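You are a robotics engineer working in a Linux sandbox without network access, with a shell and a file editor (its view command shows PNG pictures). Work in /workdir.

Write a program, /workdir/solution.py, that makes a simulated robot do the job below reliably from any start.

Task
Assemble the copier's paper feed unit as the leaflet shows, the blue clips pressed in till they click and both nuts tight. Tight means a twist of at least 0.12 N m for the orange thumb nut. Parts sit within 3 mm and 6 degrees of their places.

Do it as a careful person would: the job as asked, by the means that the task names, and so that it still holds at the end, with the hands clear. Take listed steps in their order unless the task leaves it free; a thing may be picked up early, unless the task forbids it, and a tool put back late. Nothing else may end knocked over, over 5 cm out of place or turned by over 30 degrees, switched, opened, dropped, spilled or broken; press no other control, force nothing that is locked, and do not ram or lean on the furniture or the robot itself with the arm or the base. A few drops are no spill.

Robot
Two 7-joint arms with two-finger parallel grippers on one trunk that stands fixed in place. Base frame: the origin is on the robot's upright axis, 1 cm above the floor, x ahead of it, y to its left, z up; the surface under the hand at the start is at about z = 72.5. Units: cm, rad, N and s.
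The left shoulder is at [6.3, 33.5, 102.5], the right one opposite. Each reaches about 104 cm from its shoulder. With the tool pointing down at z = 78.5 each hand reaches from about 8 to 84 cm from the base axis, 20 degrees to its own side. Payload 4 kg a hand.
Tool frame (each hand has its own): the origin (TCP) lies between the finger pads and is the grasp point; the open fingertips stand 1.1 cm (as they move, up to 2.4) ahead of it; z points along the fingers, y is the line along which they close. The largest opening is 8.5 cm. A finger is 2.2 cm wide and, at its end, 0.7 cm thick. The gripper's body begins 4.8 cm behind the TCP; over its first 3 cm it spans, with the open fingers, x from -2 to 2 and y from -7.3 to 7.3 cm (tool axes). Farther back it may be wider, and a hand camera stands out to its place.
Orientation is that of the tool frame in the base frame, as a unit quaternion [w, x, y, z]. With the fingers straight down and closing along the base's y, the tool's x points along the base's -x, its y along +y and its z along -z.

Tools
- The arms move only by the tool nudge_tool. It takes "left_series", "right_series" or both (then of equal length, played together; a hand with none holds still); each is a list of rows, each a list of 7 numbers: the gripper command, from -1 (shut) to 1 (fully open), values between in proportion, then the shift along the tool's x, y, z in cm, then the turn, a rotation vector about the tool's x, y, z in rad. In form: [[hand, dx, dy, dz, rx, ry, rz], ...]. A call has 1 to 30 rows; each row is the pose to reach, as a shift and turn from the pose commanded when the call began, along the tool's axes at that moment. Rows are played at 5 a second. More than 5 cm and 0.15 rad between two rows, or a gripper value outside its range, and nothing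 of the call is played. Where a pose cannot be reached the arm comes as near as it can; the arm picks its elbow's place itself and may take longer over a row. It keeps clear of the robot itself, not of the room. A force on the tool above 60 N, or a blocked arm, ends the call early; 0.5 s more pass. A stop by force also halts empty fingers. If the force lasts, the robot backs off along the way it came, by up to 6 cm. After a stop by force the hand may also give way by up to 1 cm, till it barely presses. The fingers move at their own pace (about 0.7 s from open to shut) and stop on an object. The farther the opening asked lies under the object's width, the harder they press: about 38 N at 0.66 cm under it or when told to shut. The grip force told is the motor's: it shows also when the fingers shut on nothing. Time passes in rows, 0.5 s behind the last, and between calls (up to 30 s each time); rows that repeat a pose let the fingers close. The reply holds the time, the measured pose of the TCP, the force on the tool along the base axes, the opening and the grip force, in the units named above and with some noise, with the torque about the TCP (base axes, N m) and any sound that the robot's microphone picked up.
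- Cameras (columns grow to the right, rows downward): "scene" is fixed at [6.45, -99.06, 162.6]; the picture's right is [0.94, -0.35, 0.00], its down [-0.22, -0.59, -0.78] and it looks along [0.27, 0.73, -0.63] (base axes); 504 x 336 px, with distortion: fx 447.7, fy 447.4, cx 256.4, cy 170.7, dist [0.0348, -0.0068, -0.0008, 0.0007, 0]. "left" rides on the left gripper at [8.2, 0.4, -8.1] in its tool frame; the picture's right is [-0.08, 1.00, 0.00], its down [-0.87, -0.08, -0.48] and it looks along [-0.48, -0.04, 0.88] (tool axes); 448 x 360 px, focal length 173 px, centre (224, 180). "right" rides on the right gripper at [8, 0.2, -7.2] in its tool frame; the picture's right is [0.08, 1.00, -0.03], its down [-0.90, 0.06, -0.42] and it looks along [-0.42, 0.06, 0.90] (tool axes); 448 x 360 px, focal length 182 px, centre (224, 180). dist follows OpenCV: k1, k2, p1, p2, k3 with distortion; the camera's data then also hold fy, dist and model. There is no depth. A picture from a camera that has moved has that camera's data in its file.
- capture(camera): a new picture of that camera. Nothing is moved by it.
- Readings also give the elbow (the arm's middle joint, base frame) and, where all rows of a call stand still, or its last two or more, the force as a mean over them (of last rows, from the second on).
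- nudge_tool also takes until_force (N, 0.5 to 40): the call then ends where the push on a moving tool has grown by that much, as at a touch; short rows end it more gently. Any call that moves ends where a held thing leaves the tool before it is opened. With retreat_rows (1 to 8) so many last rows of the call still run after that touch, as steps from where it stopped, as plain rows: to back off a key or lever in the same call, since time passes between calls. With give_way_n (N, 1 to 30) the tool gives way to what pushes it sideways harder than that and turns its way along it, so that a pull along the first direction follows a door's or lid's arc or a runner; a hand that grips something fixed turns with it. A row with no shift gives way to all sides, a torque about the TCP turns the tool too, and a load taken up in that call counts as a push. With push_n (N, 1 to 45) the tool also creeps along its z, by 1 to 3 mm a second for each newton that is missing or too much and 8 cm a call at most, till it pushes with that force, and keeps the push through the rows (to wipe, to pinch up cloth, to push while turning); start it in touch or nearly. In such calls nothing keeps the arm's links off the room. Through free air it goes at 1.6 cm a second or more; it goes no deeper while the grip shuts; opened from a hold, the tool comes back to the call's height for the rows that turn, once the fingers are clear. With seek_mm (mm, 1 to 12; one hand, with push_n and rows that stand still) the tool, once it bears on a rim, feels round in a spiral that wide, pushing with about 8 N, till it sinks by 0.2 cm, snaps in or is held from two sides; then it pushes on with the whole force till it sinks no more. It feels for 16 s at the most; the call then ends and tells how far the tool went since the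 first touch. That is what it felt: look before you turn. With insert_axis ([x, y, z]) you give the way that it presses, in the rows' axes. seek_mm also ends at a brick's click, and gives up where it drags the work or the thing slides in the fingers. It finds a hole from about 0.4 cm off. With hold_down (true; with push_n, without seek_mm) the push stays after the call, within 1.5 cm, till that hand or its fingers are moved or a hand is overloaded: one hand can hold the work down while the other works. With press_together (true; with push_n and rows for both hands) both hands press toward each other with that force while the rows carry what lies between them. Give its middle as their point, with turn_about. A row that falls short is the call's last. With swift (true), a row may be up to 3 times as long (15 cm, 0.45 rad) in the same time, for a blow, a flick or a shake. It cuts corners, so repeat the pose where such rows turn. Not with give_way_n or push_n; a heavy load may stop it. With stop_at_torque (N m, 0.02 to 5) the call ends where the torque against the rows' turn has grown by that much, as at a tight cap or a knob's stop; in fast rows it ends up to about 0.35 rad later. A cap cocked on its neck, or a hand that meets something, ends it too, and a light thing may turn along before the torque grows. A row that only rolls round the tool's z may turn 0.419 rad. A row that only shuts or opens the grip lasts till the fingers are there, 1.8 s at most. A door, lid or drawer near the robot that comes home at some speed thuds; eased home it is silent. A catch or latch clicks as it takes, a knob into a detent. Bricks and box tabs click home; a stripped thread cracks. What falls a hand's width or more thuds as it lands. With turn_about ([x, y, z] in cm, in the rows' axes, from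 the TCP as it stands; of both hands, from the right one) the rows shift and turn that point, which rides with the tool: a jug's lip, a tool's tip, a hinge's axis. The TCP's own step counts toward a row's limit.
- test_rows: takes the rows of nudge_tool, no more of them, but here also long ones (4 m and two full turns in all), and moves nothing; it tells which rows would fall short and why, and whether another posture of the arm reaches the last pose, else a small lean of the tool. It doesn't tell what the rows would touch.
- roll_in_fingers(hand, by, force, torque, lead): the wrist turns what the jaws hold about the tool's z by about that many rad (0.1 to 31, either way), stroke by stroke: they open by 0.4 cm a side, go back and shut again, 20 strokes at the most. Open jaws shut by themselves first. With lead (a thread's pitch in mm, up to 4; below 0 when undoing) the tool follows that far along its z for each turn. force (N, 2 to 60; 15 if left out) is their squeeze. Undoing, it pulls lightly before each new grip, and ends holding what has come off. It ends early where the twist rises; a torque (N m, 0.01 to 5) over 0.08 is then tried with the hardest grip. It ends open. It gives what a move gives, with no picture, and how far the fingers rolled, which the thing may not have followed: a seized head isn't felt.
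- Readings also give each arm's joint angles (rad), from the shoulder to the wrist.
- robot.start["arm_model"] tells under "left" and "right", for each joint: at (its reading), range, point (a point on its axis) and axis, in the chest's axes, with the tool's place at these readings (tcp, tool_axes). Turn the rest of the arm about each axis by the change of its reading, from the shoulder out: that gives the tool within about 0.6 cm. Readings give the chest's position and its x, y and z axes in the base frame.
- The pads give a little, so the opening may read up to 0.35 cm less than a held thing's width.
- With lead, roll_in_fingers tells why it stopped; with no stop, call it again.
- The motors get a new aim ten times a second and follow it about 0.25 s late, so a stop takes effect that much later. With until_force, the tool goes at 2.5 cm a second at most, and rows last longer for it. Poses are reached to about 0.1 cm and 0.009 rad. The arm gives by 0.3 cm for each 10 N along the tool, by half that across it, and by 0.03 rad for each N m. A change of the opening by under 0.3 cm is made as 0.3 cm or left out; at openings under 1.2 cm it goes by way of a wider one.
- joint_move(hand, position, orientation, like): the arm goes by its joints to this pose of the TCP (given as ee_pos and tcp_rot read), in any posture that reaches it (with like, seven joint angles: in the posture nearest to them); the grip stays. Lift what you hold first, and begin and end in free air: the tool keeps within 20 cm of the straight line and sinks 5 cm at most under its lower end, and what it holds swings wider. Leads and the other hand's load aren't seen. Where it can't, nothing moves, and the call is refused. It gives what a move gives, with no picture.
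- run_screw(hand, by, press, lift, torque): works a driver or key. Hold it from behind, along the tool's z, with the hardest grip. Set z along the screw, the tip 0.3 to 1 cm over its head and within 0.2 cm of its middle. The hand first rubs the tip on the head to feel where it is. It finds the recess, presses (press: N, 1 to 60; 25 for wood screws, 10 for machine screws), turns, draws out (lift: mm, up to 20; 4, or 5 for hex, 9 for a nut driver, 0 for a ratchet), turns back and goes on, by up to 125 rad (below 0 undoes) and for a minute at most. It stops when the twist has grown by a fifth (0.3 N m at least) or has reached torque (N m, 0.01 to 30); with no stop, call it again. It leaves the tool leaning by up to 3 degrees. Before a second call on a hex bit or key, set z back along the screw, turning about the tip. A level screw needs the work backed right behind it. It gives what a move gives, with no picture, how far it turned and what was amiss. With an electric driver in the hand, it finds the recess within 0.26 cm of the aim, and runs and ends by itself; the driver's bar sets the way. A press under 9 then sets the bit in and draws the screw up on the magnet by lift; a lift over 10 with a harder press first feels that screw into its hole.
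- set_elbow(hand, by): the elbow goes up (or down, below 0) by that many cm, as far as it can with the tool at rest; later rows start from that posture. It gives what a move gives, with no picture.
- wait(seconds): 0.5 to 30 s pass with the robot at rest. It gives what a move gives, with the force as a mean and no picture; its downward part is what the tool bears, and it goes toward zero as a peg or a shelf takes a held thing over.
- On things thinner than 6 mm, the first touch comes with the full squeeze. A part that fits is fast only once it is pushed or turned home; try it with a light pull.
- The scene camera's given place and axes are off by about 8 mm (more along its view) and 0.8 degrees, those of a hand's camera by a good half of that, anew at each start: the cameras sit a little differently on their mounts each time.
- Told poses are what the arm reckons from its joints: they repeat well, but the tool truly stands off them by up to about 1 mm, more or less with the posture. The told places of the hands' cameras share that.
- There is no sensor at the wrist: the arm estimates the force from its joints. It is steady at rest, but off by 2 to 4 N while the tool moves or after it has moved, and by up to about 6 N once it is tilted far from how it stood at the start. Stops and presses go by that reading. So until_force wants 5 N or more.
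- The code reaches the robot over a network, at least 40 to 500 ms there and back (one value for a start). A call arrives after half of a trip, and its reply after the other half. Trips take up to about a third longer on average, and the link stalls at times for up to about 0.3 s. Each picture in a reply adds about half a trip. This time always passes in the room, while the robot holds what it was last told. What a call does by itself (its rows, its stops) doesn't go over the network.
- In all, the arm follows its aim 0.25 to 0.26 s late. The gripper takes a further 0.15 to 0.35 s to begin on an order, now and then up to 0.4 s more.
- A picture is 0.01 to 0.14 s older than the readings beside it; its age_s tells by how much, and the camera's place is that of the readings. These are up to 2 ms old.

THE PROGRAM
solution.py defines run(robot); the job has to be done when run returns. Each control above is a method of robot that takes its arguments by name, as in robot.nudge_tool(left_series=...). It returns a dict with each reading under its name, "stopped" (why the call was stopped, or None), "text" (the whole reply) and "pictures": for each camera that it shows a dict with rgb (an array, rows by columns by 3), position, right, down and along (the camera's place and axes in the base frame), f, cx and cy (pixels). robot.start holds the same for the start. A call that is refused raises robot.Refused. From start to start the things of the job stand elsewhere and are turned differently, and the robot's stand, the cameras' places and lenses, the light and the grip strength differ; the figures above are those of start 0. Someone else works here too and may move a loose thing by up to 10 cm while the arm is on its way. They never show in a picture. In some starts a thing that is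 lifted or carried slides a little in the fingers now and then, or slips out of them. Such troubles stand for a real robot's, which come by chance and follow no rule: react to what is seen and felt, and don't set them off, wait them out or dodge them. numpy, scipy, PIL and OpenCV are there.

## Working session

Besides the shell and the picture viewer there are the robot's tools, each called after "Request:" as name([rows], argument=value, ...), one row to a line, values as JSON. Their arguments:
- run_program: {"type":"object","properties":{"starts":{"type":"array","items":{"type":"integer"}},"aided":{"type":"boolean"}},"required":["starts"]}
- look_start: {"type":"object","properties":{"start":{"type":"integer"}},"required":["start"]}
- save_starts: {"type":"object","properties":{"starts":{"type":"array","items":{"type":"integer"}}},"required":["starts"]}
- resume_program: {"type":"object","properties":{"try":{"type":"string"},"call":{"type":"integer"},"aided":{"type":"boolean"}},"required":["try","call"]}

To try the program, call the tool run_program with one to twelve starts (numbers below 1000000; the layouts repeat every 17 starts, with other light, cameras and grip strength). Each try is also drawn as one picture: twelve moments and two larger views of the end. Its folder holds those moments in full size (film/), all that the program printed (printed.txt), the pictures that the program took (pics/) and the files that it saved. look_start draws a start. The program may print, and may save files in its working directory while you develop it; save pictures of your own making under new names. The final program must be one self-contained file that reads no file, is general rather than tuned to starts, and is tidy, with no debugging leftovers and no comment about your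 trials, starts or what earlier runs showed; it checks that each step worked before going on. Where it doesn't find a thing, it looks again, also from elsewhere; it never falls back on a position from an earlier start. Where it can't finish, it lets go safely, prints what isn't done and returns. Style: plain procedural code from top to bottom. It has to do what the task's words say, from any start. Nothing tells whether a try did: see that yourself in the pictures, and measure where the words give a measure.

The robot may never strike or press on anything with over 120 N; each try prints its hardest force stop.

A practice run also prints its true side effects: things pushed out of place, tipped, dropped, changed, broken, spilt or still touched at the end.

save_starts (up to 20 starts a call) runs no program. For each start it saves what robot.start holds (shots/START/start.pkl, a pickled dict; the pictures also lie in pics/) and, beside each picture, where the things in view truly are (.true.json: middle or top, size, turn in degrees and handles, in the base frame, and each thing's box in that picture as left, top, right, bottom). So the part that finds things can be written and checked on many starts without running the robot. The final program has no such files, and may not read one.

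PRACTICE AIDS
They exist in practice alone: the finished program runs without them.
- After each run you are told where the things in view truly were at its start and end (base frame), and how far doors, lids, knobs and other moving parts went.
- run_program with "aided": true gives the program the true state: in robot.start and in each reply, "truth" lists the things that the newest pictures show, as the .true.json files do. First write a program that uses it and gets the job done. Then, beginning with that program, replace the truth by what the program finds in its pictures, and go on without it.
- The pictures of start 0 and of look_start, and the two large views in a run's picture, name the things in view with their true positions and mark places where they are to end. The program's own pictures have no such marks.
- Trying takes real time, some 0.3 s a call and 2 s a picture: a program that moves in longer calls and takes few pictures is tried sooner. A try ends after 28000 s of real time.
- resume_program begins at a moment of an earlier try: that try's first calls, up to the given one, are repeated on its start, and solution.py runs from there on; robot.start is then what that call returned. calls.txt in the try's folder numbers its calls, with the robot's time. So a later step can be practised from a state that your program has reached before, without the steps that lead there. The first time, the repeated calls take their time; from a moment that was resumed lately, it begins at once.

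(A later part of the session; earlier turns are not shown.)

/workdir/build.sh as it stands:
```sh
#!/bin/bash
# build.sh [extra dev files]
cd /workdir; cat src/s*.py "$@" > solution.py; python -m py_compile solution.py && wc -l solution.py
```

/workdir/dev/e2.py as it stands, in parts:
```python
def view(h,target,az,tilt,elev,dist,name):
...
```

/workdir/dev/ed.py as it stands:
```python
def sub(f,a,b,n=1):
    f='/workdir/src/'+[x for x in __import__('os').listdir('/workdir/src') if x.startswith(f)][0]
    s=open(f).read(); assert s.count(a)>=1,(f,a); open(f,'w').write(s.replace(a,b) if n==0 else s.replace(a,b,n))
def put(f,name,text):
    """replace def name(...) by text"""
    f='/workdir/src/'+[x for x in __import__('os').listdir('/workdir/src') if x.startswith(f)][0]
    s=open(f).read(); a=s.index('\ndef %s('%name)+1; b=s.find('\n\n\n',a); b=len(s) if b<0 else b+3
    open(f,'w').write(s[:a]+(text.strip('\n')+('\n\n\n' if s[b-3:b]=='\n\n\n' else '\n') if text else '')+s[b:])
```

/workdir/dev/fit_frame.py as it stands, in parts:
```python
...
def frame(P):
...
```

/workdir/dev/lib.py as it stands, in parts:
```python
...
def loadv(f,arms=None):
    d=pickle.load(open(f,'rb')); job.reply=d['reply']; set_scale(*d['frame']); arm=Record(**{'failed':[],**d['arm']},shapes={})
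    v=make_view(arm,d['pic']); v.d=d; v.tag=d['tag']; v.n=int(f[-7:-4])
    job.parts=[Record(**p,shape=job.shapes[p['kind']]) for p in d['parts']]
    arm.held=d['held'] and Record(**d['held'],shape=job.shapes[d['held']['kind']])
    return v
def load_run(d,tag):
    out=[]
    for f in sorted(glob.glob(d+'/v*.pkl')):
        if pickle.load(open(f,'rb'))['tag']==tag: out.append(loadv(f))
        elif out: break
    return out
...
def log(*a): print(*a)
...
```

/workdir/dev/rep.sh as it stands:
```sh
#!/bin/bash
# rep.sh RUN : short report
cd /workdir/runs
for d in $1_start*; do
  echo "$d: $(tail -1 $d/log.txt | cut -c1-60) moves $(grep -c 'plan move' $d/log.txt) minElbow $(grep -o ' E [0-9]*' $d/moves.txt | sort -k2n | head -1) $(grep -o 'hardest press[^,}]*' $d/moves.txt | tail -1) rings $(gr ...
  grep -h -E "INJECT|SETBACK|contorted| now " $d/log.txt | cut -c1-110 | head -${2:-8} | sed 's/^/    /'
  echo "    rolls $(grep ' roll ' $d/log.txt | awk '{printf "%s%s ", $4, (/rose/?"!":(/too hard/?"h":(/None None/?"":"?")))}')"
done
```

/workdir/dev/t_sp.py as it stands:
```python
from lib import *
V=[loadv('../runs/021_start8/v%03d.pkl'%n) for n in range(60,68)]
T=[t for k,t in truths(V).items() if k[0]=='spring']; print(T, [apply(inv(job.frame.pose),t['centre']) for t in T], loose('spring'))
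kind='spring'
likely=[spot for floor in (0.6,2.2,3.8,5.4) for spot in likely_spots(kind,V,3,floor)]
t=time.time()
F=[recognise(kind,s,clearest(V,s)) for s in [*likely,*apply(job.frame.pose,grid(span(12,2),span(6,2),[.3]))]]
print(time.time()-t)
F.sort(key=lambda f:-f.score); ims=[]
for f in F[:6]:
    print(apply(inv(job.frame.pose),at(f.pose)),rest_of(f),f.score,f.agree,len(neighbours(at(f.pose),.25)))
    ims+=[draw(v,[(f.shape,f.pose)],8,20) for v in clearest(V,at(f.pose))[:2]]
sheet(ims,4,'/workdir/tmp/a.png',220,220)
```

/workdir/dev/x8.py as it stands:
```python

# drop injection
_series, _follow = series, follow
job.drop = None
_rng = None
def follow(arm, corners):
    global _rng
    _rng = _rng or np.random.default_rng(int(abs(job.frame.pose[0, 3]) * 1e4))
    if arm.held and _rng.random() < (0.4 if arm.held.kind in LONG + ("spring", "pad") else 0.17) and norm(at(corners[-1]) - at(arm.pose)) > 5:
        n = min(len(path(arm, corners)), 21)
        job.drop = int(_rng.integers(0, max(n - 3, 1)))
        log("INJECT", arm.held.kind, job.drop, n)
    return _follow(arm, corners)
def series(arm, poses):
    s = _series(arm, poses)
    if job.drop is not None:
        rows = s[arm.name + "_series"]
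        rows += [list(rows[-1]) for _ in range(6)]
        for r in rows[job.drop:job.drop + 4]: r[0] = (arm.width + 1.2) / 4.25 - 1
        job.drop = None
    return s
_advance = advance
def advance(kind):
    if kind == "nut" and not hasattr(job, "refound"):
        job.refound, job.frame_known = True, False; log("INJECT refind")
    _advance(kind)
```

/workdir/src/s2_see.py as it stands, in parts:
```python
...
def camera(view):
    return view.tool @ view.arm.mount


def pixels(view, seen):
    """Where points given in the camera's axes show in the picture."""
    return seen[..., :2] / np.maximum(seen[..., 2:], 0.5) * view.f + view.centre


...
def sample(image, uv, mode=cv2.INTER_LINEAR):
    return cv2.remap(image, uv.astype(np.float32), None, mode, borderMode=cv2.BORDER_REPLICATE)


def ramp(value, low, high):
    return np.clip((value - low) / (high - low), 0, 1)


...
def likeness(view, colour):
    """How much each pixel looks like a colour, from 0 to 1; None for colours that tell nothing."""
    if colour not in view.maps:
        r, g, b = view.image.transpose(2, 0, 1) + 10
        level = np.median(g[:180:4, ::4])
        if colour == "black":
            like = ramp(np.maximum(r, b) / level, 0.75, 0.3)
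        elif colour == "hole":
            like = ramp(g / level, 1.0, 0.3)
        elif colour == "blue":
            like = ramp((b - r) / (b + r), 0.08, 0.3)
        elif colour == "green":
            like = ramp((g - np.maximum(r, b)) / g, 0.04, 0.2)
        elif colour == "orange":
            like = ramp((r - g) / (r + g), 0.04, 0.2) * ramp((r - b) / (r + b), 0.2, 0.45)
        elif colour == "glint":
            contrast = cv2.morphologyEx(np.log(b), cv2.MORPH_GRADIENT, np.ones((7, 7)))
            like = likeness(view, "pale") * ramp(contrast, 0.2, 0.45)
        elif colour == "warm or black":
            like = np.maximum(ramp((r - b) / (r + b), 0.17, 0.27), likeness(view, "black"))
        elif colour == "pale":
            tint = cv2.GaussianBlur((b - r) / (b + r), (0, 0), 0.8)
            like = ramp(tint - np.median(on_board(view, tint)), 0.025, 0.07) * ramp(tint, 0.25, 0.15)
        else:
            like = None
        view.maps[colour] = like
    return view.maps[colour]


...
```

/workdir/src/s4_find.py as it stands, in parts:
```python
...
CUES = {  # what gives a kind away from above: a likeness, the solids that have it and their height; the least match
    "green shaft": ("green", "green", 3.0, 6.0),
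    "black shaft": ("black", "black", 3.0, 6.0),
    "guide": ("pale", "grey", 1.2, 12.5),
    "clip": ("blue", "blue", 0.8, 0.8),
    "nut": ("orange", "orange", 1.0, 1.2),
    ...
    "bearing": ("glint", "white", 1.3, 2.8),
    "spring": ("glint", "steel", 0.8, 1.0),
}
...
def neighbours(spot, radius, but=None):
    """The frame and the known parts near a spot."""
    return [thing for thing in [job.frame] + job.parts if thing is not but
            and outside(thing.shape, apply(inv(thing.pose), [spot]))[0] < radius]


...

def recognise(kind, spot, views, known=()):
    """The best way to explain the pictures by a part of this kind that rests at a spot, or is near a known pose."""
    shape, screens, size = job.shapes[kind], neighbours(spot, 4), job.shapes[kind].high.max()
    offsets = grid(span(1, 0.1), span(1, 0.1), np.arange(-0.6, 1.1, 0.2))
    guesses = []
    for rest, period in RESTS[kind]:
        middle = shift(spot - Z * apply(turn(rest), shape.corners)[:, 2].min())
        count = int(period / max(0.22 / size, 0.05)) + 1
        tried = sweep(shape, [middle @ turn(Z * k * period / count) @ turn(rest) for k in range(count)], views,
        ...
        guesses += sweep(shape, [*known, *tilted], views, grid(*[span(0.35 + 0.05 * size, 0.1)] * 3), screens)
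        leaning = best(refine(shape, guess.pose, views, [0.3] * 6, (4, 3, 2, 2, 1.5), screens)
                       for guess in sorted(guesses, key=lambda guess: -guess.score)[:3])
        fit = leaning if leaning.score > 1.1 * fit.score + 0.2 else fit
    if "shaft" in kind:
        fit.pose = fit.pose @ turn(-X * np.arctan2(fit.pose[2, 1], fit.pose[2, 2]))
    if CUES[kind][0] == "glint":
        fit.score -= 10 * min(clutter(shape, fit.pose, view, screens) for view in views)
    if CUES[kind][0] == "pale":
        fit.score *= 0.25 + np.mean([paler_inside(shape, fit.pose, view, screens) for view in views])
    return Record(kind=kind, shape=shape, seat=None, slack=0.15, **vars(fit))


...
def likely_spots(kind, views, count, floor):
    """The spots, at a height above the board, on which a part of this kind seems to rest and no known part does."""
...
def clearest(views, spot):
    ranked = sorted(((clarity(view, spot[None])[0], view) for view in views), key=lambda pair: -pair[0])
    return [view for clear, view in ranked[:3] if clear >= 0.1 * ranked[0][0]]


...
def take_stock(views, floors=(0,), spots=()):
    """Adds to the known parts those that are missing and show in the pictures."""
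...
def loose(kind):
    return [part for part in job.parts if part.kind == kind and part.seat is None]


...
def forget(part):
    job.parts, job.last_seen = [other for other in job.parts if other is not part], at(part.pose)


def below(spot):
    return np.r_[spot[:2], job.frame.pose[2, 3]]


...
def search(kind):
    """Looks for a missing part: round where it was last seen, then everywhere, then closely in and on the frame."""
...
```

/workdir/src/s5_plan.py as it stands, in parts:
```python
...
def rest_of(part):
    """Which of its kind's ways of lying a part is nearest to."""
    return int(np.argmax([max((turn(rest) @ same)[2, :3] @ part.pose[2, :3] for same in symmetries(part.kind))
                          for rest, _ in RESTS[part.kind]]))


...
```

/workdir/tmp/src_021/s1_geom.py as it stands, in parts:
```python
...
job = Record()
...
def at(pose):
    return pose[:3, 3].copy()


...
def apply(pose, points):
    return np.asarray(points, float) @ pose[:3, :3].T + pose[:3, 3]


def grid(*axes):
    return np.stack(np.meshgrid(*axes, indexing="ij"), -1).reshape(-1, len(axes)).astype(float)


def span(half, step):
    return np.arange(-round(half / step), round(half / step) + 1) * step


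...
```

View /workdir/tmp/a.png

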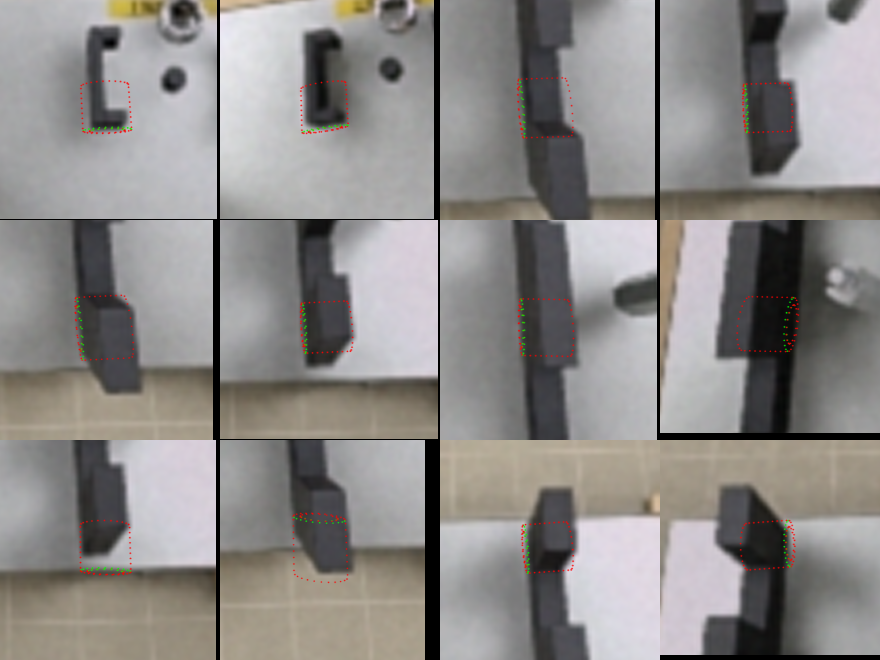

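```bash
cd /workdir/dev && sed -i 's/^F.sort(key=lambda f:-f.score); ims=\[\]/F.sort(key=lambda f:-f.score); ims=[]; F=[recognise(kind,s,clearest(V,s)) for s in apply(job.frame.pose,[[-.3,-3.9,.6]])]+[f for f in F if not neighbours(at(f.pose),.25)]/' t_sp.py && sed -i 's/len(neighbours(at(f.pose),.25)))/[clutter(f.shape,f.pose,v,[job.frame]) for v in clearest(V,at(f.pose))])/' t_sp.py && python t_sp.py
```

```text
[{'name': 'pad spring', 'centre': [45.6, -2.1, 75.1], 'size': [1.3, 1.3, 1.1], 'yaw': 138.0, 'tilt': 0, 'foot_top_z': [74.5, 75.6]}] [array([-0.345, -3.908,  1.199])] []
9.157852411270142
[-0.328 -3.768  1.099] 0 1.8096131 0.5687645687645687 [np.float32(0.0), np.float32(0.0), np.float32(0.0)]
[-0.314 -3.784  0.88 ] 0 1.5763959 0.5517362947294201 [np.float32(0.0), np.float32(0.0), np.float32(0.0)]
[-4.842  5.277  2.102] 1 1.549338 0.5210970464135022 [np.float32(0.0), np.float32(0.0), np.float32(0.00014357545)]
[-6.353 -5.361  0.542] 1 1.4338104 0.4835374149659864 [np.float32(0.0), np.float32(0.0), np.float32(0.0)]
[-9.152  5.051  5.557] 1 1.4286817 0.3274261603375528 [np.float32(0.0), np.float32(0.0), np.float32(0.0)]
[-1.683 -2.949  2.06 ] 1 1.3767691 0.3458690558531315 [np.float32(0.0), np.float32(0.0), np.float32(0.0)]
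```

View /workdir/tmp/a.png

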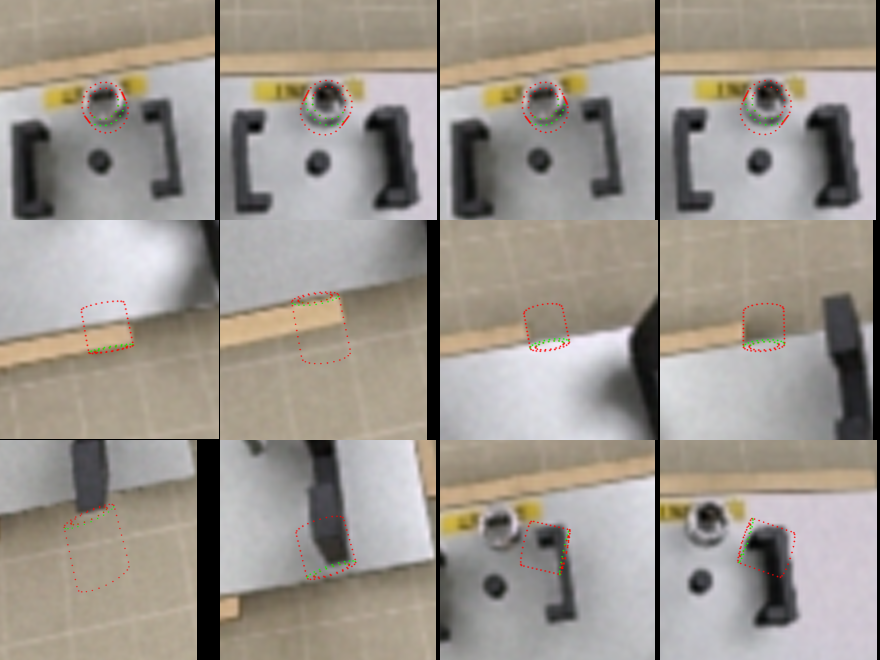

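```bash
cd /workdir/dev && cat > t_sp2.py <<'EOF'
from lib import *
def busy(shape,pose,view):
    pts=apply(inv(camera(view)),at(pose))+grid(span(.45,.15),span(.45,.15),[0])
    uv=pixels(view,pts)[None]
    g=np.log(view.image[...,2]+10); lap=np.abs(g-cv2.medianBlur(g,5))
    k=int(view.f*.6/pts[0,2])|1
    K=np.ones((k,k)); th=cv2.morphologyEx(g,cv2.MORPH_CLOSE,K)-cv2.morphologyEx(g,cv2.MORPH_OPEN,K)
    return [sample(likeness(view,'glint'),uv).mean(), sample(th,uv).mean()]
def rep(f,V): return '%d %.1f %s'%(rest_of(f),f.score,np.mean([busy(f.shape,f.pose,v) for v in clearest(V,at(f.pose))],0).round(2))
kind='spring'
if sys.argv[1]=='f':
    V=[loadv('../runs/021_start8/v%03d.pkl'%n) for n in range(60,68)]
    likely=[spot for floor in (0.6,2.2,3.8,5.4) for spot in likely_spots(kind,V,3,floor)]
    F=[recognise(kind,s,clearest(V,s)) for s in [*likely,*apply(job.frame.pose,grid(span(12,2),span(6,2),[.3]))]]
    F.sort(key=lambda f:-f.score)
    print(*[rep(f,V) for f in F if not neighbours(at(f.pose),.25)][:8],sep=' | ')
else:
  import re
  for f in sorted(glob.glob('../runs/0[12]*/log.txt')):
    if f<'../runs/014': continue
    for l in open(f):
        m=re.search(r' inspect spring (\d+) \(.*T(\[.*\])',l)
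        if m:
            V=[loadv(f[:-7]+'v%03d.pkl'%(int(m[1])-k)) for k in (1,0)]; p=loose(kind)[0]; forget(p)
            print(f[8:-8].replace('start',''),'+' if norm(eval(m[2]))<.6 else 'FALSE',rep(recognise(kind,below(at(p.pose)),V),V),end=' | ')
EOF
python t_sp2.py f; python t_sp2.py a
```

```text
0 1.6 [0.81 0.49] | 1 1.5 [0.2  0.12] | 1 1.4 [0.14 0.05] | 1 1.4 [0.52 0.13] | 1 1.4 [0.97 0.29] | 1 1.3 [0.19 0.07] | 1 1.3 [0.17 0.08] | 1 1.3 [0.17 0.1 ]
014_0 + 0 2.8 [0.82 0.91] | 014_1 + 0 2.5 [0.53 0.61] | 014_13 + 0 1.7 [0.47 0.56] | 014_2 + 0 2.6 [0.54 0.77] | 014_5 + 0 2.8 [0.5  0.92] | 014_8 + 0 3.1 [0.59 0.78] | 015_1 + 0 2.3 [0.55 0.6 ] | 015_1001 + 0 3.0 [0.7  0.75] | 015_3 + 0 3.0 [0.67 0.67] | 015_6 + 0 1.9 [0.57 0.56] | 015_7 + 0 2.4 [0.83 0.5 ] | 015_999009 + 0 2.9 [0.42 1.04] | 017_10 + 0 3.4 [0.68 0.8 ] | 017_11 + 0 2.0 [0.62 0.54] | 017_12 + 0 3.3 [0.64 0.85] | 017_14 + 0 3.3 [0.48 0.92] | 017_16 + 0 3.8 [0.55 1.  ] | 017_9 + 0 1.9 [0.94 0.57] | 018_0 + 0 3.5 [0.73 0.86] | 018_0 FALSE 1 0.9 [0.22 0.28] | 018_0 + 0 3.2 [0.75 0.87] | 018_1 + 0 2.4 [0.58 0.67] | 018_2 + 0 3.3 [0.52 0.87] | 018_3 + 0 3.2 [0.75 0.7 ] | 018_3 FALSE 1 1.4 [0.   0.06] | 018_3 + 0 3.0 [0.8  0.63] | 018_4 + 0 2.9 [0.43 0.76] | 018_5 + 0 2.8 [0.42 0.93] | 021_11 + 0 2.1 [0.69 0.47] | 021_13 + 0 1.1 [0.54 0.48] | 021_15 + 0 3.7 [0.47 0.86] | 021_5 + 0 2.9 [0.45 0.86] | 021_7 + 0 2.4 [0.87 0.51] | 021_7 + 0 3.6 [0.62 0.92] | 021_8 + 0 3.2 [0.55 0.77] | 021_8 FALSE 1 -1.3 [0.   0.01] | 021_8 FALSE 0 -0.1 [0.28 0.24] | 021_8 FALSE 1 1.5 [0.71 0.03] | 021_8 FALSE 1 -1.1 [0.   0.02] | 021_8 FALSE 1 -0.7 [0.07 0.12] | 021_8 FALSE 1 -0.7 [0.   0.02] | 021_8 FALSE 0 0.4 [0.18 0.12] | 021_8 + 0 2.6 [0.66 0.81] | 
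```

```bash
cd /workdir/dev && cat > e_.py <<'EOF'
from ed import *
sub('s2','''        elif colour == "warm or black":''','''        elif colour == "streaky":
            closed, opened = (cv2.morphologyEx(b, way, np.ones((7, 7))) for way in (cv2.MORPH_CLOSE, cv2.MORPH_OPEN))
            like = ramp(np.log(closed / opened), 0, 1)
        elif colour == "warm or black":''')
sub('s4','''def recognise(kind''','''def streaks(pose, view):
    """How streaky the picture is round a pose, as coils are."""
    seen = apply(inv(camera(view)), at(pose)) + grid(span(0.45, 0.15), span(0.45, 0.15), [0])
    return sample(likeness(view, "streaky"), pixels(view, seen)[None]).mean()


def recognise(kind''')
sub('s4','''    if CUES[kind][0] == "pale":''','''    if kind == "spring":
        fit.score += 5 * (np.mean([streaks(fit.pose, view) for view in views]) - 0.38)
    if CUES[kind][0] == "pale":''')
EOF
python e_.py; python t_sp2.py f; python t_sp2.py a | tr '|' '\n' | awk '{printf "%s%s ", $2=="+"?"":"F", $4}'; cat > t_pad.py <<'EOF'
from lib import *
import lib
def lg(*a):
    if a[1]=='spring': print(d[8:].replace('start',''),a[2],end=' ',flush=True)
lib.log=lg
for d in sys.argv[1:]:
    V=load_run(d,'survey'); job.parts=[]; take_stock(V)
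EOF
(python t_pad.py ../runs/017* ../runs/018* > /tmp/o1 &  python t_pad.py ../runs/021* ../runs/015* >/tmp/o2; wait); echo; cat /tmp/o1 /tmp/o2
```

```text
0 2.7 [0.81 0.49] | 1 1.6 [0.97 0.29] | 1 0.6 [0.2  0.12] | 1 0.4 [0.17 0.12] | 1 0.4 [0.17 0.1 ] | 1 0.3 [0.19 0.07] | 1 0.3 [0.17 0.08] | 1 0.2 [0.52 0.13]
4.1 3.1 2.2 3.7 4.3 4.4 2.9 4.1 4.3 2.4 2.9 4.8 4.5 2.6 4.7 4.9 5.7 2.5 4.9 F0.4 4.5 3.2 4.7 4.5 F-0.1 3.8 4.1 4.3 2.9 1.3 5.3 4.4 2.9 5.4 4.4 F-3.1 F-0.8 F0.2 F-2.8 F-2.0 F-2.4 F-0.9 4.0 F 
017_10 [3.9, -1.1, -1.2] 017_11 [2.1, -2.6, -3.7] 017_12 [3.9, -1.4, -7.6] 017_14 [4.6, -2.8, -3.0] 017_16 [3.7, -1.1, -1.4] 017_9 [3.9, -3.1, -4.0] 018_0 [4.0, 0.1, -1.2] 018_1 [3.3, -1.5, -2.2] 018_2 [2.4, -0.1, -2.0] 018_3 [3.1, -1.6, -1.8] 018_4 [3.1, -1.1, -3.7] 018_5 [3.0, -3.1, -3.2] 021_11 [1.5, -3.1, -3.5] 021_13 [2.7, -2.7, -3.7] 021_15 [4.6, 0.9, -2.5] 021_5 [2.6, -2.9, -3.2] 021_7 [2.2, -3.1, -3.7] 021_8 [3.1, -0.5, -3.3] 015_1 [2.9, -2.0, -2.9] 015_1001 [3.8, -1.5, -2.9] 015_3 [3.6, 0.2, -0.3] 015_6 [2.8, -0.5, -1.4] 015_7 [2.3, -3.1, -3.3] 015_999009 [4.7, 2.5, -0.7] 
```

```bash
cd /workdir/dev && cat > e_.py <<'EOF'
from ed import *
sub('s4','"steel", 0.8, 1.0)','"steel", 0.8, 0.7)')
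EOF
python e_.py; cd ..; cp -r src tmp/src_023; ./build.sh dev/dbg.py dev/x8.py; df -h /workdir | tail -1
```

```text
1701 solution.py
/dev/vda        252G  8.2G   74G  10% /
```

Request:
run_program(starts=[5,7,8,11,13,15], aided=true)

```text
start 5: the program ran to its end; ended at 2047 s after 1583 calls; force stops 0; side effects: none; picture: runs/023_start5/film.png
truly, at the start (base frame, cm): pad spring middle [37.2, 17.1, 75.1], turned 10.0 degrees; cork separation pad middle [35.7, 6.8, 75.6], turned -88.0 degrees; white bearing middle [55.1, 19.1, 75.4], turned -178.0 degrees; white bearing middle [31.8, 3.6, 75.4], turned 140.0 degrees; white bearing middle [32.0, -16.6, 75.4], turned -78.0 degrees; white bearing middle [54.8, 8.1, 75.4], turned -123.0 degrees; green pick roller shaft middle [54.4, 36.6, 77.2], turned 92.0 degrees; black transport roller shaft middle [56.0, -15.0, 77.2], turned -88.0 degrees; paper guide middle [45.1, 33.4, 75.6], turned 80.0 degrees; blue bearing clip middle [25.8, 31.3, 74.8], turned -125.0 degrees; blue bearing clip middle [31.0, 27.5, 75.2], turned 85.0 degrees; blue bearing clip middle [30.1, 18.2, 75.2], turned 164.0 degrees; blue bearing clip middle [38.7, 0.2, 75.2], turned -91.0 degrees; orange thumb nut middle [48.7, -22.6, 75.2], turned -165.0 degrees; orange thumb nut middle [38.2, -9.1, 75.2], turned -7.0 degrees; feed unit frame middle [46.1, 11.0, 77.7], turned -88.0 degrees
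truly, at the end (base frame, cm): white bearing middle [48.2, 20.1, 77.7], turned -88.0 degrees; white bearing middle [43.6, 20.0, 77.7], turned 92.0 degrees; white bearing middle [44.1, 1.8, 77.7], turned -89.0 degrees; white bearing middle [48.7, 1.8, 77.7], turned -88.0 degrees; green pick roller shaft middle [43.9, 10.5, 78.1], turned -89.0 degrees; black transport roller shaft middle [48.4, 10.6, 78.1], turned -88.0 degrees; paper guide middle [46.1, 10.9, 80.3], turned 92.0 degrees; blue bearing clip middle [48.7, 1.9, 79.5], turned 92.0 degrees; blue bearing clip middle [44.1, 1.7, 79.5], turned 92.0 degrees; blue bearing clip middle [43.6, 20.0, 79.5], turned -88.0 degrees; blue bearing clip middle [48.2, 20.1, 79.5], turned 92.0 degrees; orange thumb nut middle [46.4, -12.5, 75.4], turned 142.0 degrees; orange thumb nut middle [46.3, 4.4, 80.8], turned -55.0 degrees
Not fitted: 2 x nut (no hand can take the nut).

start 7: the program ran to its end; ended at 1982 s after 1236 calls; force stops 0; side effects: none; picture: runs/023_start7/film.png
truly, at the start (base frame, cm): pad spring middle [37.2, -6.5, 75.1], turned 131.0 degrees; cork separation pad middle [38.1, -0.7, 75.6], turned -95.0 degrees; white bearing middle [31.8, 27.2, 74.9], turned -149.0 degrees; white bearing middle [30.4, 16.8, 74.9], turned 6.0 degrees; white bearing middle [33.0, -16.8, 75.4], turned -120.0 degrees; white bearing middle [47.0, -31.8, 75.4], turned -43.0 degrees; green pick roller shaft middle [59.4, 25.8, 77.2], turned -95.0 degrees; black transport roller shaft middle [55.2, -23.8, 77.2], turned -95.0 degrees; paper guide middle [52.4, 24.7, 76.0], turned -95.0 degrees; blue bearing clip middle [67.9, 29.1, 74.7], turned -6.0 degrees; blue bearing clip middle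 [56.7, 3.7, 75.2], turned -35.0 degrees; blue bearing clip middle [47.8, 17.9, 75.2], turned -57.0 degrees; blue bearing clip middle [33.0, 12.7, 75.2], turned -170.0 degrees; orange thumb nut middle [55.6, -0.1, 75.3], turned 37.0 degrees; orange thumb nut middle [58.0, -12.0, 75.3], turned 112.0 degrees; feed unit frame middle [48.6, 2.2, 77.7], turned -95.0 degrees
truly, at the end (base frame, cm): cork separation pad middle [46.4, 2.3, 76.5], turned -95.0 degrees; white bearing middle [51.6, 10.8, 77.6], turned -95.0 degrees; white bearing middle [47.2, 11.1, 77.6], turned 85.0 degrees; white bearing middle [45.7, -6.5, 77.6], turned -95.0 degrees; green pick roller shaft middle [46.4, 1.9, 78.1], turned -95.0 degrees; black transport roller shaft middle [50.8, 1.5, 78.1], turned -95.0 degrees; paper guide middle [48.6, 2.1, 80.2], turned -95.0 degrees; blue bearing clip middle [45.7, -6.5, 79.5], turned 85.0 degrees; blue bearing clip middle [51.6, 10.7, 79.5], turned 85.0 degrees; blue bearing clip middle [47.1, 11.1, 79.5], turned 86.0 degrees; blue bearing clip middle [50.1, -6.9, 79.5], turned -95.0 degrees; orange thumb nut middle [49.2, 8.4, 80.7], turned -61.0 degrees; orange thumb nut middle [48.1, -4.2, 80.7], turned 15.0 degrees
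The feed unit is assembled.

start 8: the program ran to its end; ended at 376 s after 290 calls; force stops 0; side effects: none; picture: runs/023_start8/film.png
truly, at the start (base frame, cm): pad spring middle [42.0, -2.4, 74.5], turned 62.0 degrees; cork separation pad middle [39.3, -6.8, 75.0], turned -85.0 degrees; white bearing middle [29.8, 8.4, 74.2], turned 92.0 degrees; white bearing middle [29.8, 0.3, 74.1], turned -31.0 degrees; white bearing middle [41.6, -24.8, 74.8], turned -112.0 degrees; white bearing middle [51.2, -23.1, 74.8], turned 129.0 degrees; green pick roller shaft middle [56.5, 23.7, 76.6], turned 95.0 degrees; black transport roller shaft middle [60.6, -27.5, 76.6], turned -85.0 degrees; paper guide middle [49.6, 21.3, 75.3], turned -85.0 degrees; blue bearing clip middle [32.8, 6.8, 74.6], turned 148.0 degrees; blue bearing clip middle [31.3, 16.1, 74.6], turned -61.0 degrees; blue bearing clip middle [38.4, -25.9, 74.6], turned 10.0 degrees; blue bearing clip middle [60.9, -9.7, 74.6], turned -164.0 degrees; orange thumb nut middle [56.6, -35.4, 74.6], turned -9.0 degrees; orange thumb nut middle [33.3, -4.0, 74.6], turned 86.0 degrees; feed unit frame middle [49.5, -2.2, 77.1], turned -85.0 degrees
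truly, at the end (base frame, cm): pad spring middle [45.9, -2.4, 75.1], turned -140.0 degrees; cork separation pad middle [39.3, -6.8, 75.0], turned -85.0 degrees; white bearing middle [29.8, 8.4, 74.2], turned 92.0 degrees; white bearing middle [29.8, 0.3, 74.1], turned -31.0 degrees; white bearing middle [41.6, -24.8, 74.8], turned -112.0 degrees; white bearing middle [51.2, -23.1, 74.8], turned 129.0 degrees; green pick roller shaft middle [56.5, 23.7, 76.6], turned 95.0 degrees; black transport roller shaft middle [60.6, -27.5, 76.6], turned -85.0 degrees; paper guide middle [49.6, 21.3, 75.3], turned -85.0 degrees; blue bearing clip middle [32.8, 6.8, 74.6], turned 148.0 degrees; blue bearing clip middle [31.3, 16.1, 74.6], turned -61.0 degrees; blue bearing clip middle [38.4, -25.9, 74.6], turned 10.0 degrees; blue bearing clip middle [60.9, -9.7, 74.6], turned -164.0 degrees; orange thumb nut middle [56.6, -35.4, 74.6], turned -9.0 degrees; orange thumb nut middle [33.3, -4.0, 74.6], turned 86.0 degrees
Not fitted: 1 x spring, 1 x pad, 4 x bearing, 1 x green shaft, 1 x black shaft, 4 x clip, 1 x guide, 2 x nut (no hand can take the spring).

start 11: the program ran to its end; ended at 2382 s after 1530 calls; force stops 0; side effects: none; picture: runs/023_start11/film.png
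truly, at the start (base frame, cm): pad spring middle [38.5, 3.4, 74.4], turned -156.0 degrees; cork separation pad middle [38.7, -7.3, 74.9], turned -90.0 degrees; white bearing middle [32.2, -6.9, 74.7], turned -172.0 degrees; white bearing middle [37.2, 25.4, 74.7], turned 42.0 degrees; white bearing middle [58.7, -11.4, 74.7], turned -95.0 degrees; white bearing middle [62.0, -16.9, 74.7], turned -68.0 degrees; green pick roller shaft middle [58.6, 21.8, 76.5], turned -90.0 degrees; black transport roller shaft middle [58.2, -29.9, 76.5], turned -90.0 degrees; paper guide middle [50.3, 21.8, 75.1], turned -116.0 degrees; blue bearing clip middle [36.9, -13.1, 74.5], turned 25.0 degrees; blue bearing clip middle [34.3, 1.8, 74.5], turned -106.0 degrees; blue bearing clip middle [57.9, -2.0, 74.5], turned 28.0 degrees; blue bearing clip middle [31.7, -28.1, 74.5], turned 138.0 degrees; orange thumb nut middle [36.2, -19.5, 74.6], turned 87.0 degrees; orange thumb nut middle [49.1, -24.8, 74.6], turned 92.0 degrees; feed unit frame middle [49.3, -3.5, 77.1], turned -90.0 degrees
truly, at the end (base frame, cm): white bearing middle [46.9, -12.7, 77.0], turned 89.0 degrees; white bearing middle [47.1, 5.6, 77.0], turned 89.0 degrees; white bearing middle [51.5, -12.7, 77.0], turned -91.0 degrees; white bearing middle [51.7, 5.6, 77.0], turned -91.0 degrees; green pick roller shaft middle [47.0, -4.0, 77.5], turned -91.0 degrees; black transport roller shaft middle [51.6, -4.0, 77.5], turned -91.0 degrees; paper guide middle [49.3, -3.6, 79.6], turned -91.0 degrees; blue bearing clip middle [47.1, 5.6, 78.9], turned 89.0 degrees; blue bearing clip middle [46.9, -12.7, 78.9], turned -91.0 degrees; blue bearing clip middle [51.5, -12.7, 78.9], turned 89.0 degrees; blue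 bearing clip middle [51.7, 5.6, 78.9], turned 89.0 degrees; orange thumb nut middle [40.9, -2.4, 74.7], turned 133.0 degrees; orange thumb nut middle [49.2, -10.1, 80.2], turned 20.0 degrees
Not fitted: 1 x nut (no nut is to be seen).

start 13: the program ran to its end; ended at 508 s after 426 calls; force stops 0; side effects: none; picture: runs/023_start13/film.png
truly, at the start (base frame, cm): pad spring middle [60.3, 6.2, 75.2], turned -45.0 degrees; cork separation pad middle [57.1, -3.8, 75.7], turned -96.0 degrees; white bearing middle [55.0, 18.9, 75.5], turned -65.0 degrees; white bearing middle [56.2, 11.6, 75.5], turned -169.0 degrees; white bearing middle [74.8, -9.7, 75.5], turned 20.0 degrees; white bearing middle [67.8, -34.6, 75.5], turned 120.0 degrees; green pick roller shaft middle [79.1, 22.1, 77.3], turned 84.0 degrees; black transport roller shaft middle [73.5, -27.4, 77.3], turned -96.0 degrees; paper guide middle [72.0, 21.1, 76.1], turned -96.0 degrees; blue bearing clip middle [55.7, 30.0, 75.3], turned 177.0 degrees; blue bearing clip middle [82.0, -0.3, 75.3], turned -172.0 degrees; blue bearing clip middle [68.6, -25.6, 75.3], turned -28.0 degrees; blue bearing clip middle [60.1, -25.5, 75.6], turned 2.0 degrees; orange thumb nut middle [49.5, -12.9, 75.4], turned 172.0 degrees; orange thumb nut middle [59.9, -15.0, 75.4], turned 93.0 degrees; feed unit frame middle [67.6, -1.3, 77.8], turned -96.0 degrees
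truly, at the end (base frame, cm): pad spring middle [65.5, -0.9, 75.8], turned 98.0 degrees; cork separation pad middle [58.0, -5.2, 75.4], turned -108.0 degrees; white bearing middle [55.0, 18.9, 75.5], turned -65.0 degrees; white bearing middle [56.7, 1.9, 75.5], turned -168.0 degrees; white bearing middle [74.8, -9.7, 75.5], turned 20.0 degrees; green pick roller shaft middle [79.1, 22.1, 77.3], turned 84.0 degrees; black transport roller shaft middle [73.5, -27.3, 77.3], turned -96.0 degrees; paper guide middle [72.0, 21.1, 76.1], turned -96.0 degrees; blue bearing clip middle [55.7, 30.0, 75.3], turned 177.0 degrees; blue bearing clip middle [81.8, -0.5, 75.3], turned -176.0 degrees; blue bearing clip middle [60.1, -25.5, 75.6], turned 2.0 degrees; orange thumb nut middle [49.5, -12.9, 75.4], turned 172.0 degrees; orange thumb nut middle [59.9, -15.0, 75.4], turned 93.0 degrees
Not fitted: 1 x pad, 4 x bearing, 1 x green shaft, 1 x black shaft, 4 x clip, 1 x guide, 2 x nut (the pad is not where it was).

start 15: the program ran to its end; ended at 2120 s after 1087 calls; force stops 0; side effects: none; picture: runs/023_start15/film.png
truly, at the start (base frame, cm): pad spring middle [38.9, -5.7, 75.1], turned -167.0 degrees; cork separation pad middle [34.5, 1.4, 75.6], turned -83.0 degrees; white bearing middle [28.0, 26.9, 75.4], turned 116.0 degrees; white bearing middle [28.6, 21.1, 75.4], turned -66.0 degrees; white bearing middle [60.2, -9.9, 75.4], turned -89.0 degrees; white bearing middle [27.4, 11.0, 75.4], turned 106.0 degrees; green pick roller shaft middle [50.9, 33.1, 77.2], turned 97.0 degrees; black transport roller shaft middle [56.9, -18.8, 77.2], turned -83.0 degrees; paper guide middle [45.2, 29.8, 76.0], turned -91.0 degrees; blue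 bearing clip middle [23.4, 17.1, 74.6], turned 168.0 degrees; blue bearing clip middle [52.7, 18.7, 75.2], turned -178.0 degrees; blue bearing clip middle [55.1, 3.0, 75.2], turned -37.0 degrees; blue bearing clip middle [31.1, -24.5, 75.2], turned 73.0 degrees; orange thumb nut middle [30.6, -3.9, 75.2], turned -168.0 degrees; orange thumb nut middle [46.1, -10.9, 75.2], turned 38.0 degrees; feed unit frame middle [44.7, 6.6, 77.8], turned -83.0 degrees
truly, at the end (base frame, cm): cork separation pad middle [42.5, 6.2, 76.5], turned -83.0 degrees; white bearing middle [46.0, 16.0, 77.7], turned 97.0 degrees; white bearing middle [41.3, 15.4, 77.7], turned -84.0 degrees; white bearing middle [48.1, -2.4, 77.7], turned 96.0 degrees; white bearing middle [43.4, -3.0, 77.7], turned 97.0 degrees; green pick roller shaft middle [42.4, 5.7, 78.2], turned -83.0 degrees; black transport roller shaft middle [47.1, 6.3, 78.2], turned -84.0 degrees; paper guide middle [44.8, 6.5, 80.3], turned -83.0 degrees; blue bearing clip middle [41.4, 15.4, 79.6], turned 97.0 degrees; blue bearing clip middle [46.0, 16.0, 79.6], turned 97.0 degrees; blue bearing clip middle [43.5, -3.0, 79.6], turned -83.0 degrees; blue bearing clip middle [48.1, -2.4, 79.6], turned -83.0 degrees; orange thumb nut middle [44.0, 13.1, 80.9], turned 99.0 degrees; orange thumb nut middle [45.5, -0.1, 80.9], turned -51.0 degrees
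The feed unit is assembled.
```

```bash
cd /workdir; dev/rep.sh 023 26 | grep -v "slipped" | cut -c1-75
```

```text
023_start11: 2381 c1530 END ['nut'] moves 7 minElbow  E 100  rings 12 slid 
    156 c111 SETBACK the spring is not where it was
    178 c130 SETBACK the spring is not where it was
    200 c149 SETBACK the spring is not where it was
    576 c389 INJECT black shaft 5 10
    825 c536 INJECT clip 3 12
    1087 c684 INJECT clip 6 14
    1200 c750 INJECT refind
    1622 c905 INJECT nut 4 8
    1659 c928 SETBACK the nut is not where it was
    1768 c1023 SETBACK no nut is to be seen
    1865 c1105 SETBACK no nut is to be seen
    1964 c1187 SETBACK no nut is to be seen
    2064 c1269 SETBACK no nut is to be seen
    2167 c1357 SETBACK the nut is not where it was
    2275 c1446 SETBACK the nut is not where it was
    2370 c1529 SETBACK no nut is to be seen
    rolls 14.66 30.37 42.94 45.24! 45.26! 
023_start13: 508 c426 END ['pad', 'bearing', 'green shaft', 'black shaft' m
    183 c125 INJECT pad 0 4
    216 c153 INJECT pad 0 4
    229 c165 SETBACK the pad is not where it was
    254 c191 INJECT pad 0 4
    268 c203 SETBACK the pad is not where it was
    283 c222 SETBACK no hand can take the pad
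    290 c229 SETBACK no hand can take the pad
    297 c236 SETBACK no hand can take the pad
    312 c250 INJECT pad 0 4
    326 c262 SETBACK the pad is not where it was
    354 c288 INJECT pad 0 4
    368 c300 SETBACK the pad is not where it was
    404 c338 SETBACK the pad is not where it was
    453 c383 INJECT pad 2 7
    488 c411 INJECT pad 1 7
    502 c424 SETBACK the pad is not where it was
    rolls 
023_start15: 2120 c1087 END [] moves 13 minElbow  E 101  rings 15 slid 0
    295 c194 INJECT bearing 1 5
    415 c269 SETBACK the bearing is not where it was
    609 c392 INJECT bearing 8 16
    787 c493 INJECT black shaft 2 10
    952 c586 INJECT clip 3 10
    1256 c771 INJECT clip 7 21
    1487 c907 INJECT refind
    rolls 14.49 30.19 39.2! 39.22! 14.84 30.54 39.08! 39.11! 
023_start5: 2047 c1583 END ['nut'] moves 11 minElbow  E 94  rings 54 slid 1
    300 c242 INJECT bearing 1 8
    612 c471 INJECT clip 13 21
    676 c511 INJECT clip 16 21
    806 c596 SETBACK the fingers missed the clip
    878 c650 INJECT guide 4 11
    913 c678 INJECT guide 1 7
    959 c715 INJECT refind
    1072 c832 INJECT nut 2 6
    1093 c848 INJECT nut 3 8
    1114 c864 INJECT nut 0 5
    1347 c953 SETBACK the nut came off its stud
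    1419 c1042 SETBACK the nut is not where it was
    1488 c1129 SETBACK the nut is not where it was
    1560 c1216 SETBACK no hand can take the nut
    1567 c1223 SETBACK the nut is not where it was
    1609 c1253 SETBACK the nut has moved
    1628 c1267 INJECT nut 0 5
    rolls 14.66 30.37 32.01? 
023_start7: 1982 c1236 END [] moves 15 minElbow  E 100  rings 17 slid 1
    132 c116 INJECT spring 15 19
    281 c224 INJECT bearing 4 9
    454 c360 INJECT bearing 1 5
    531 c418 INJECT green shaft 6 14
    610 c475 INJECT black shaft 6 10
    656 c505 INJECT black shaft 1 5
    1199 c900 INJECT clip 3 11
    1336 c994 INJECT guide 4 11
    1368 c1022 INJECT guide 1 7
    1412 c1059 INJECT refind
    rolls 14.31 26.88 38.76! 38.8! 14.49 30.19 38.96! 38.99! 
023_start8: 376 c290 END ['spring', 'pad', 'bearing', 'green shaft', 'bl mo
    135 c116 INJECT spring 5 14
    168 c143 INJECT spring 15 21
    300 c246 SETBACK no hand can take the spring
    313 c253 SETBACK no hand can take the spring
    326 c260 SETBACK no hand can take the spring
    331 c267 SETBACK no hand can take the spring
    344 c274 SETBACK no hand can take the spring
    357 c281 SETBACK no hand can take the spring
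    362 c288 SETBACK no hand can take the spring
    rolls 
```

```bash
cd /workdir/runs && sed -n 9,22p 023_start11/log.txt | cut -c1-150; echo; grep -B3 -A4 "415 c269 SETBACK" 023_start15/log.txt | cut -c1-150; echo; awk '$1>=1120 && $1<=1640' 023_start5/log.txt | grep -v -E "stock [bcgps]|==| frame " | cut -c1-260; grep -E "^(94[5-9]|95[0-6]) " 023_start5/moves.txt | cut -c1-420
```

```text
117 c104 stock spring [1.6, -1.7, -3.5] 0
156 c111 inspect spring 37 ([-6.93, -9.78, 0.01], 1, 90, -3.1, 0.28, 'T[-2.0, 9.3, 0.6] t0')
156 c111 SETBACK the spring is not where it was
159 c112 == spring cpu 43
170 c124 stock spring [1.3, 1.1, -2.9] 0
178 c130 inspect spring 43 ([-45.1, -21.92, 2.12], 1, 90, -1.8, 0.23, 'T[9.8, -29.0, -1.5] t0')
178 c130 SETBACK the spring is not where it was
180 c131 == spring cpu 44
193 c143 stock spring [3.1, 1.6, 1.5] 0
200 c149 inspect spring 49 ([-29.83, -16.99, 0.07], 1, 90, -0.4, 0.33, 'T[5.0, -13.6, 0.5] t0')
200 c149 SETBACK the spring is not where it was
202 c150 == spring cpu 45
258 c205 stock green shaft [14.2, 13.8, 13.6] 0
258 c205 stock black shaft [8.9, -3.4, -9.1] 0

392 c250 == bearing cpu 50
402 c262 stock bearing [6.5, 4.0, 2.6] 0
415 c269 inspect bearing 73 ([28.82, -17.16, 0.45], 1, 90, 0.6, 0.48, 'T[12.5, 21.1, 2.8] t0')
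415 c269 SETBACK the bearing is not where it was
417 c270 == bearing cpu 52
430 c282 stock bearing [1.2, 0.5] 1
494 c338 stock green shaft [18.3, 18.0, 17.2] 0
494 c338 stock black shaft [13.6, -5.2, -10.3] 0

1162 c923 stock nut [2.9, -0.1] 1
1167 c929 inspect nut 233 ([15.51, -5.76, 0.74], 0, 0, 2.8, 0.64, 'T[0.1, -0.0, -0.1] t0')
1167 c929 stock nut [0.6] 1
1167 c930 plan fit right [0.    0.    2.526] [ 0.    -0.     0.    -1.182] [ 0.     0.    -0.    -1.253]
1170 c932 hover 234 [ 0.024 -0.007 -0.   ] 0.92 1.03
1175 c935 grip 1.76 1.89 21.0
1179 c938 hold 235 ([0.01, 0.0, 0.01], -0.0, 1.1, 0.51) ([-0.0, 0.0, 0.12], -0.0, 1.6, 0.61)  T[0.1, -0.1, -0.1] t0
1180 c940 hold 236 ([0.01, -0.0, 0.01], -0.0, 1.3, 0.49) ([-0.0, 0.0, 0.1], 0.0, 1.6, 0.68)  T[0.0, 0.0, -0.1] t0
1183 c942 lowered [-0.012  0.013  0.983]
1183 c942 rim 0.18
1187 c945 lowered [0.048 0.005 0.333]
1247 c947 roll 14.66 [ 0.108 -0.005  0.103] None None [('paper ', [0.0, -0.0, 5.7], 92, 0), ('orange', [6.5, -0.0, 6.4], -125, 0)]
1319 c950 roll 30.37 [0.128 0.035 0.113] None None [('paper ', [0.0, -0.0, 5.7], 92, 0), ('orange', [6.5, -0.0, 6.2], 54, 0)]
1347 c953 roll 32.01 [0.248 0.025 0.403] the grip shut on nothing None [('paper ', [0.0, -0.0, 5.7], 92, 0), ('orange', [6.5, -0.0, 6.2], -55, 0)]
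1347 c953 SETBACK the nut came off its stud
1393 c1011 stock nut [0.3, 0.0, -0.0, -0.1] 2
1410 c1036 stock nut [3.1, 1.2, 0.5, 0.3, 0.1, 0.0] 1
1419 c1042 inspect nut 267 ([6.34, -0.33, 0.77], 1, 90, -0.3, 0.17, 'T[0.3, -0.2, 5.4] t0')
1419 c1042 SETBACK the nut is not where it was
1456 c1098 stock nut [0.7, 0.0, -0.3, -0.6] 2
1478 c1123 stock nut [2.6, 1.3, 1.0, 0.3, 0.1, 0.0] 1
1488 c1129 inspect nut 295 ([8.65, -0.46, 1.32], 1, 90, -0.2, 0.12, 'T[0.4, 2.2, 4.9] t0')
1488 c1129 SETBACK the nut is not where it was
1530 c1185 stock nut [0.5, 0.5, -0.0, -0.5] 2
1551 c1210 stock nut [3.7, 1.2, 0.8, 0.2, 0.1, 0.1] 1
1560 c1216 inspect nut 323 ([6.66, -2.76, 4.21], 1, 77, 1.1, 0.21, 'T[2.7, 0.2, 2.0] t0')
1560 c1216 stock nut [1.8, 0.4, -0.8] 0
1560 c1216 SETBACK no hand can take the nut
1567 c1223 inspect nut 325 ([6.56, -2.71, 4.43], 1, 65, 0.6, 0.14, 'T[2.7, 0.1, 1.8] t0')
1567 c1223 SETBACK the nut is not where it was
1576 c1231 inspect nut 327 ([20.64, 3.0, 0.95], 1, 90, 0.9, 0.62, 'T[-0.0, 0.0, -0.1] t90')
1576 c1231 stock nut [-1.0] 1
1576 c1232 plan move nut right 1.89 [-0.245  0.     2.631] [-0.207  0.51   0.    -0.101] [48.64  -9.15  76.902  1.021 -0.     0.     1.784]
1581 c1234 hover 328 [ 0.265  0.135 -0.001] 0.64 3.5
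1587 c1237 grip 1.76 1.89 21.9
1593 c1240 hold 329 ([0.01, 0.0, 0.01], -0.0, 1.7, 0.61) ([-0.08, 0.0, 0.19], -0.0, 1.9, 0.75)  T[-0.0, 0.1, -0.2] t2
1596 c1242 lowered [ 0.013 -0.015  0.161]
1604 c1250 inspect nut 331 ([17.97, 2.0, 0.65], 0, 0, 3.0, 0.81, 'T[0.1, 0.1, -0.0] t0')
1604 c1251 plan fit right [-0.     0.     2.246] [-0.     0.     0.    -1.623] [-0.    -0.     0.    -1.777]
1609 c1253 hover 332 [0.045 0.141 0.   ] 0.41 1.0
1609 c1253 SETBACK the nut has moved
1616 c1260 inspect nut 334 ([17.95, 1.98, 0.47], 0, 0, 2.8, 0.74, 'T[0.1, 0.1, 0.1] t0')
1616 c1260 stock nut [] 1
1616 c1261 plan fit right [0.    0.    2.246] [ 0.    -0.     0.    -1.595] [ 0.     0.    -0.    -1.777]
1622 c1263 hover 335 [-0.045  0.217  0.   ] 0.52 1.14
1627 c1266 grip 1.89 1.89 22.8
1628 c1267 INJECT nut 0 5
1631 c1268 SETBACK the nut slipped
945 1186.9 r nudge 10 {'until_force': 6} [ 6.51 -0.05  9.25] F [2.2, 0.3, 1.4] w 1.76 21.0 q [0.8, 0.8, 0.1, 1.4, -0.1, 1.0, -1.2] E 133 {'stopped': 'touch'}
946 1247.0 r roll_ 0 {'hand': 'right', 'by': 31, 'torque': 0.3, 'lead': 0.8} [6.53 0.01 9.02] F [2.0, -0.6, -1.3] w 2.82 0.1 q [1.1, 0.8, 0.7, 1.4, -0.6, 1.0, -2.9] E 130 {'fingers rolled': 14.661, 'strokes': 6}
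948 1248.4 r nudge 1  [ 6.54 -0.08  9.21] F [2.1, 0.6, -1.2] w 2.5 0.0 q [1.1, 0.8, 0.7, 1.4, -0.6, 1.0, -2.9] E 131 
949 1319.2 r roll_ 0 {'hand': 'right', 'by': 31, 'torque': 0.3, 'lead': 0.8} [6.49 0.03 9.03] F [-0.3, 0.2, -0.9] w 2.82 0.1 q [1.1, 0.8, 0.7, 1.4, -0.6, 1.1, -2.9] E 130 {'fingers rolled': 15.708, 'strokes': 6}
951 1320.6 r nudge 1  [ 6.53 -0.07  9.04] F [0.6, -0.2, -0.7] w 2.5 0.1 q [1.1, 0.8, 0.7, 1.4, -0.6, 1.1, -2.9] E 130 
952 1347.1 r roll_ 0 {'hand': 'right', 'by': 31, 'torque': 0.3, 'lead': 0.8} [6.5  0.15 9.32] F [1.3, 0.2, 0.1] w 0.0 24.4 q [0.8, 0.8, 0.1, 1.4, -0.1, 1.0, -1.0] E 133 {'stopped': 'the grip shut on nothing', 'fingers rolled': 1.641, 'strokes': 2}
954 1348.8 r nudge 2  [6.51 0.12 9.27] F [1.3, 0.3, -2.6] w 2.4 0.0 q [0.8, 0.8, 0.1, 1.4, -0.1, 1.0, -1.0] E 133 
955 1350.0 r nudge 3  [ 6.57  0.14 12.28] F [1.3, -0.3, -2.0] w 2.4 0.0 q [0.8, 0.7, 0.1, 1.4, -0.1, 1.0, -1.0] E 134 
956 1354.0 r nudge 13  [60.59 -3.43 24.92] F [1.6, -0.1, -1.6] w 2.4 0.0 q [-0.3, 0.3, 0.2, 1.7, -0.1, 1.2, 0.5] E 143 
```

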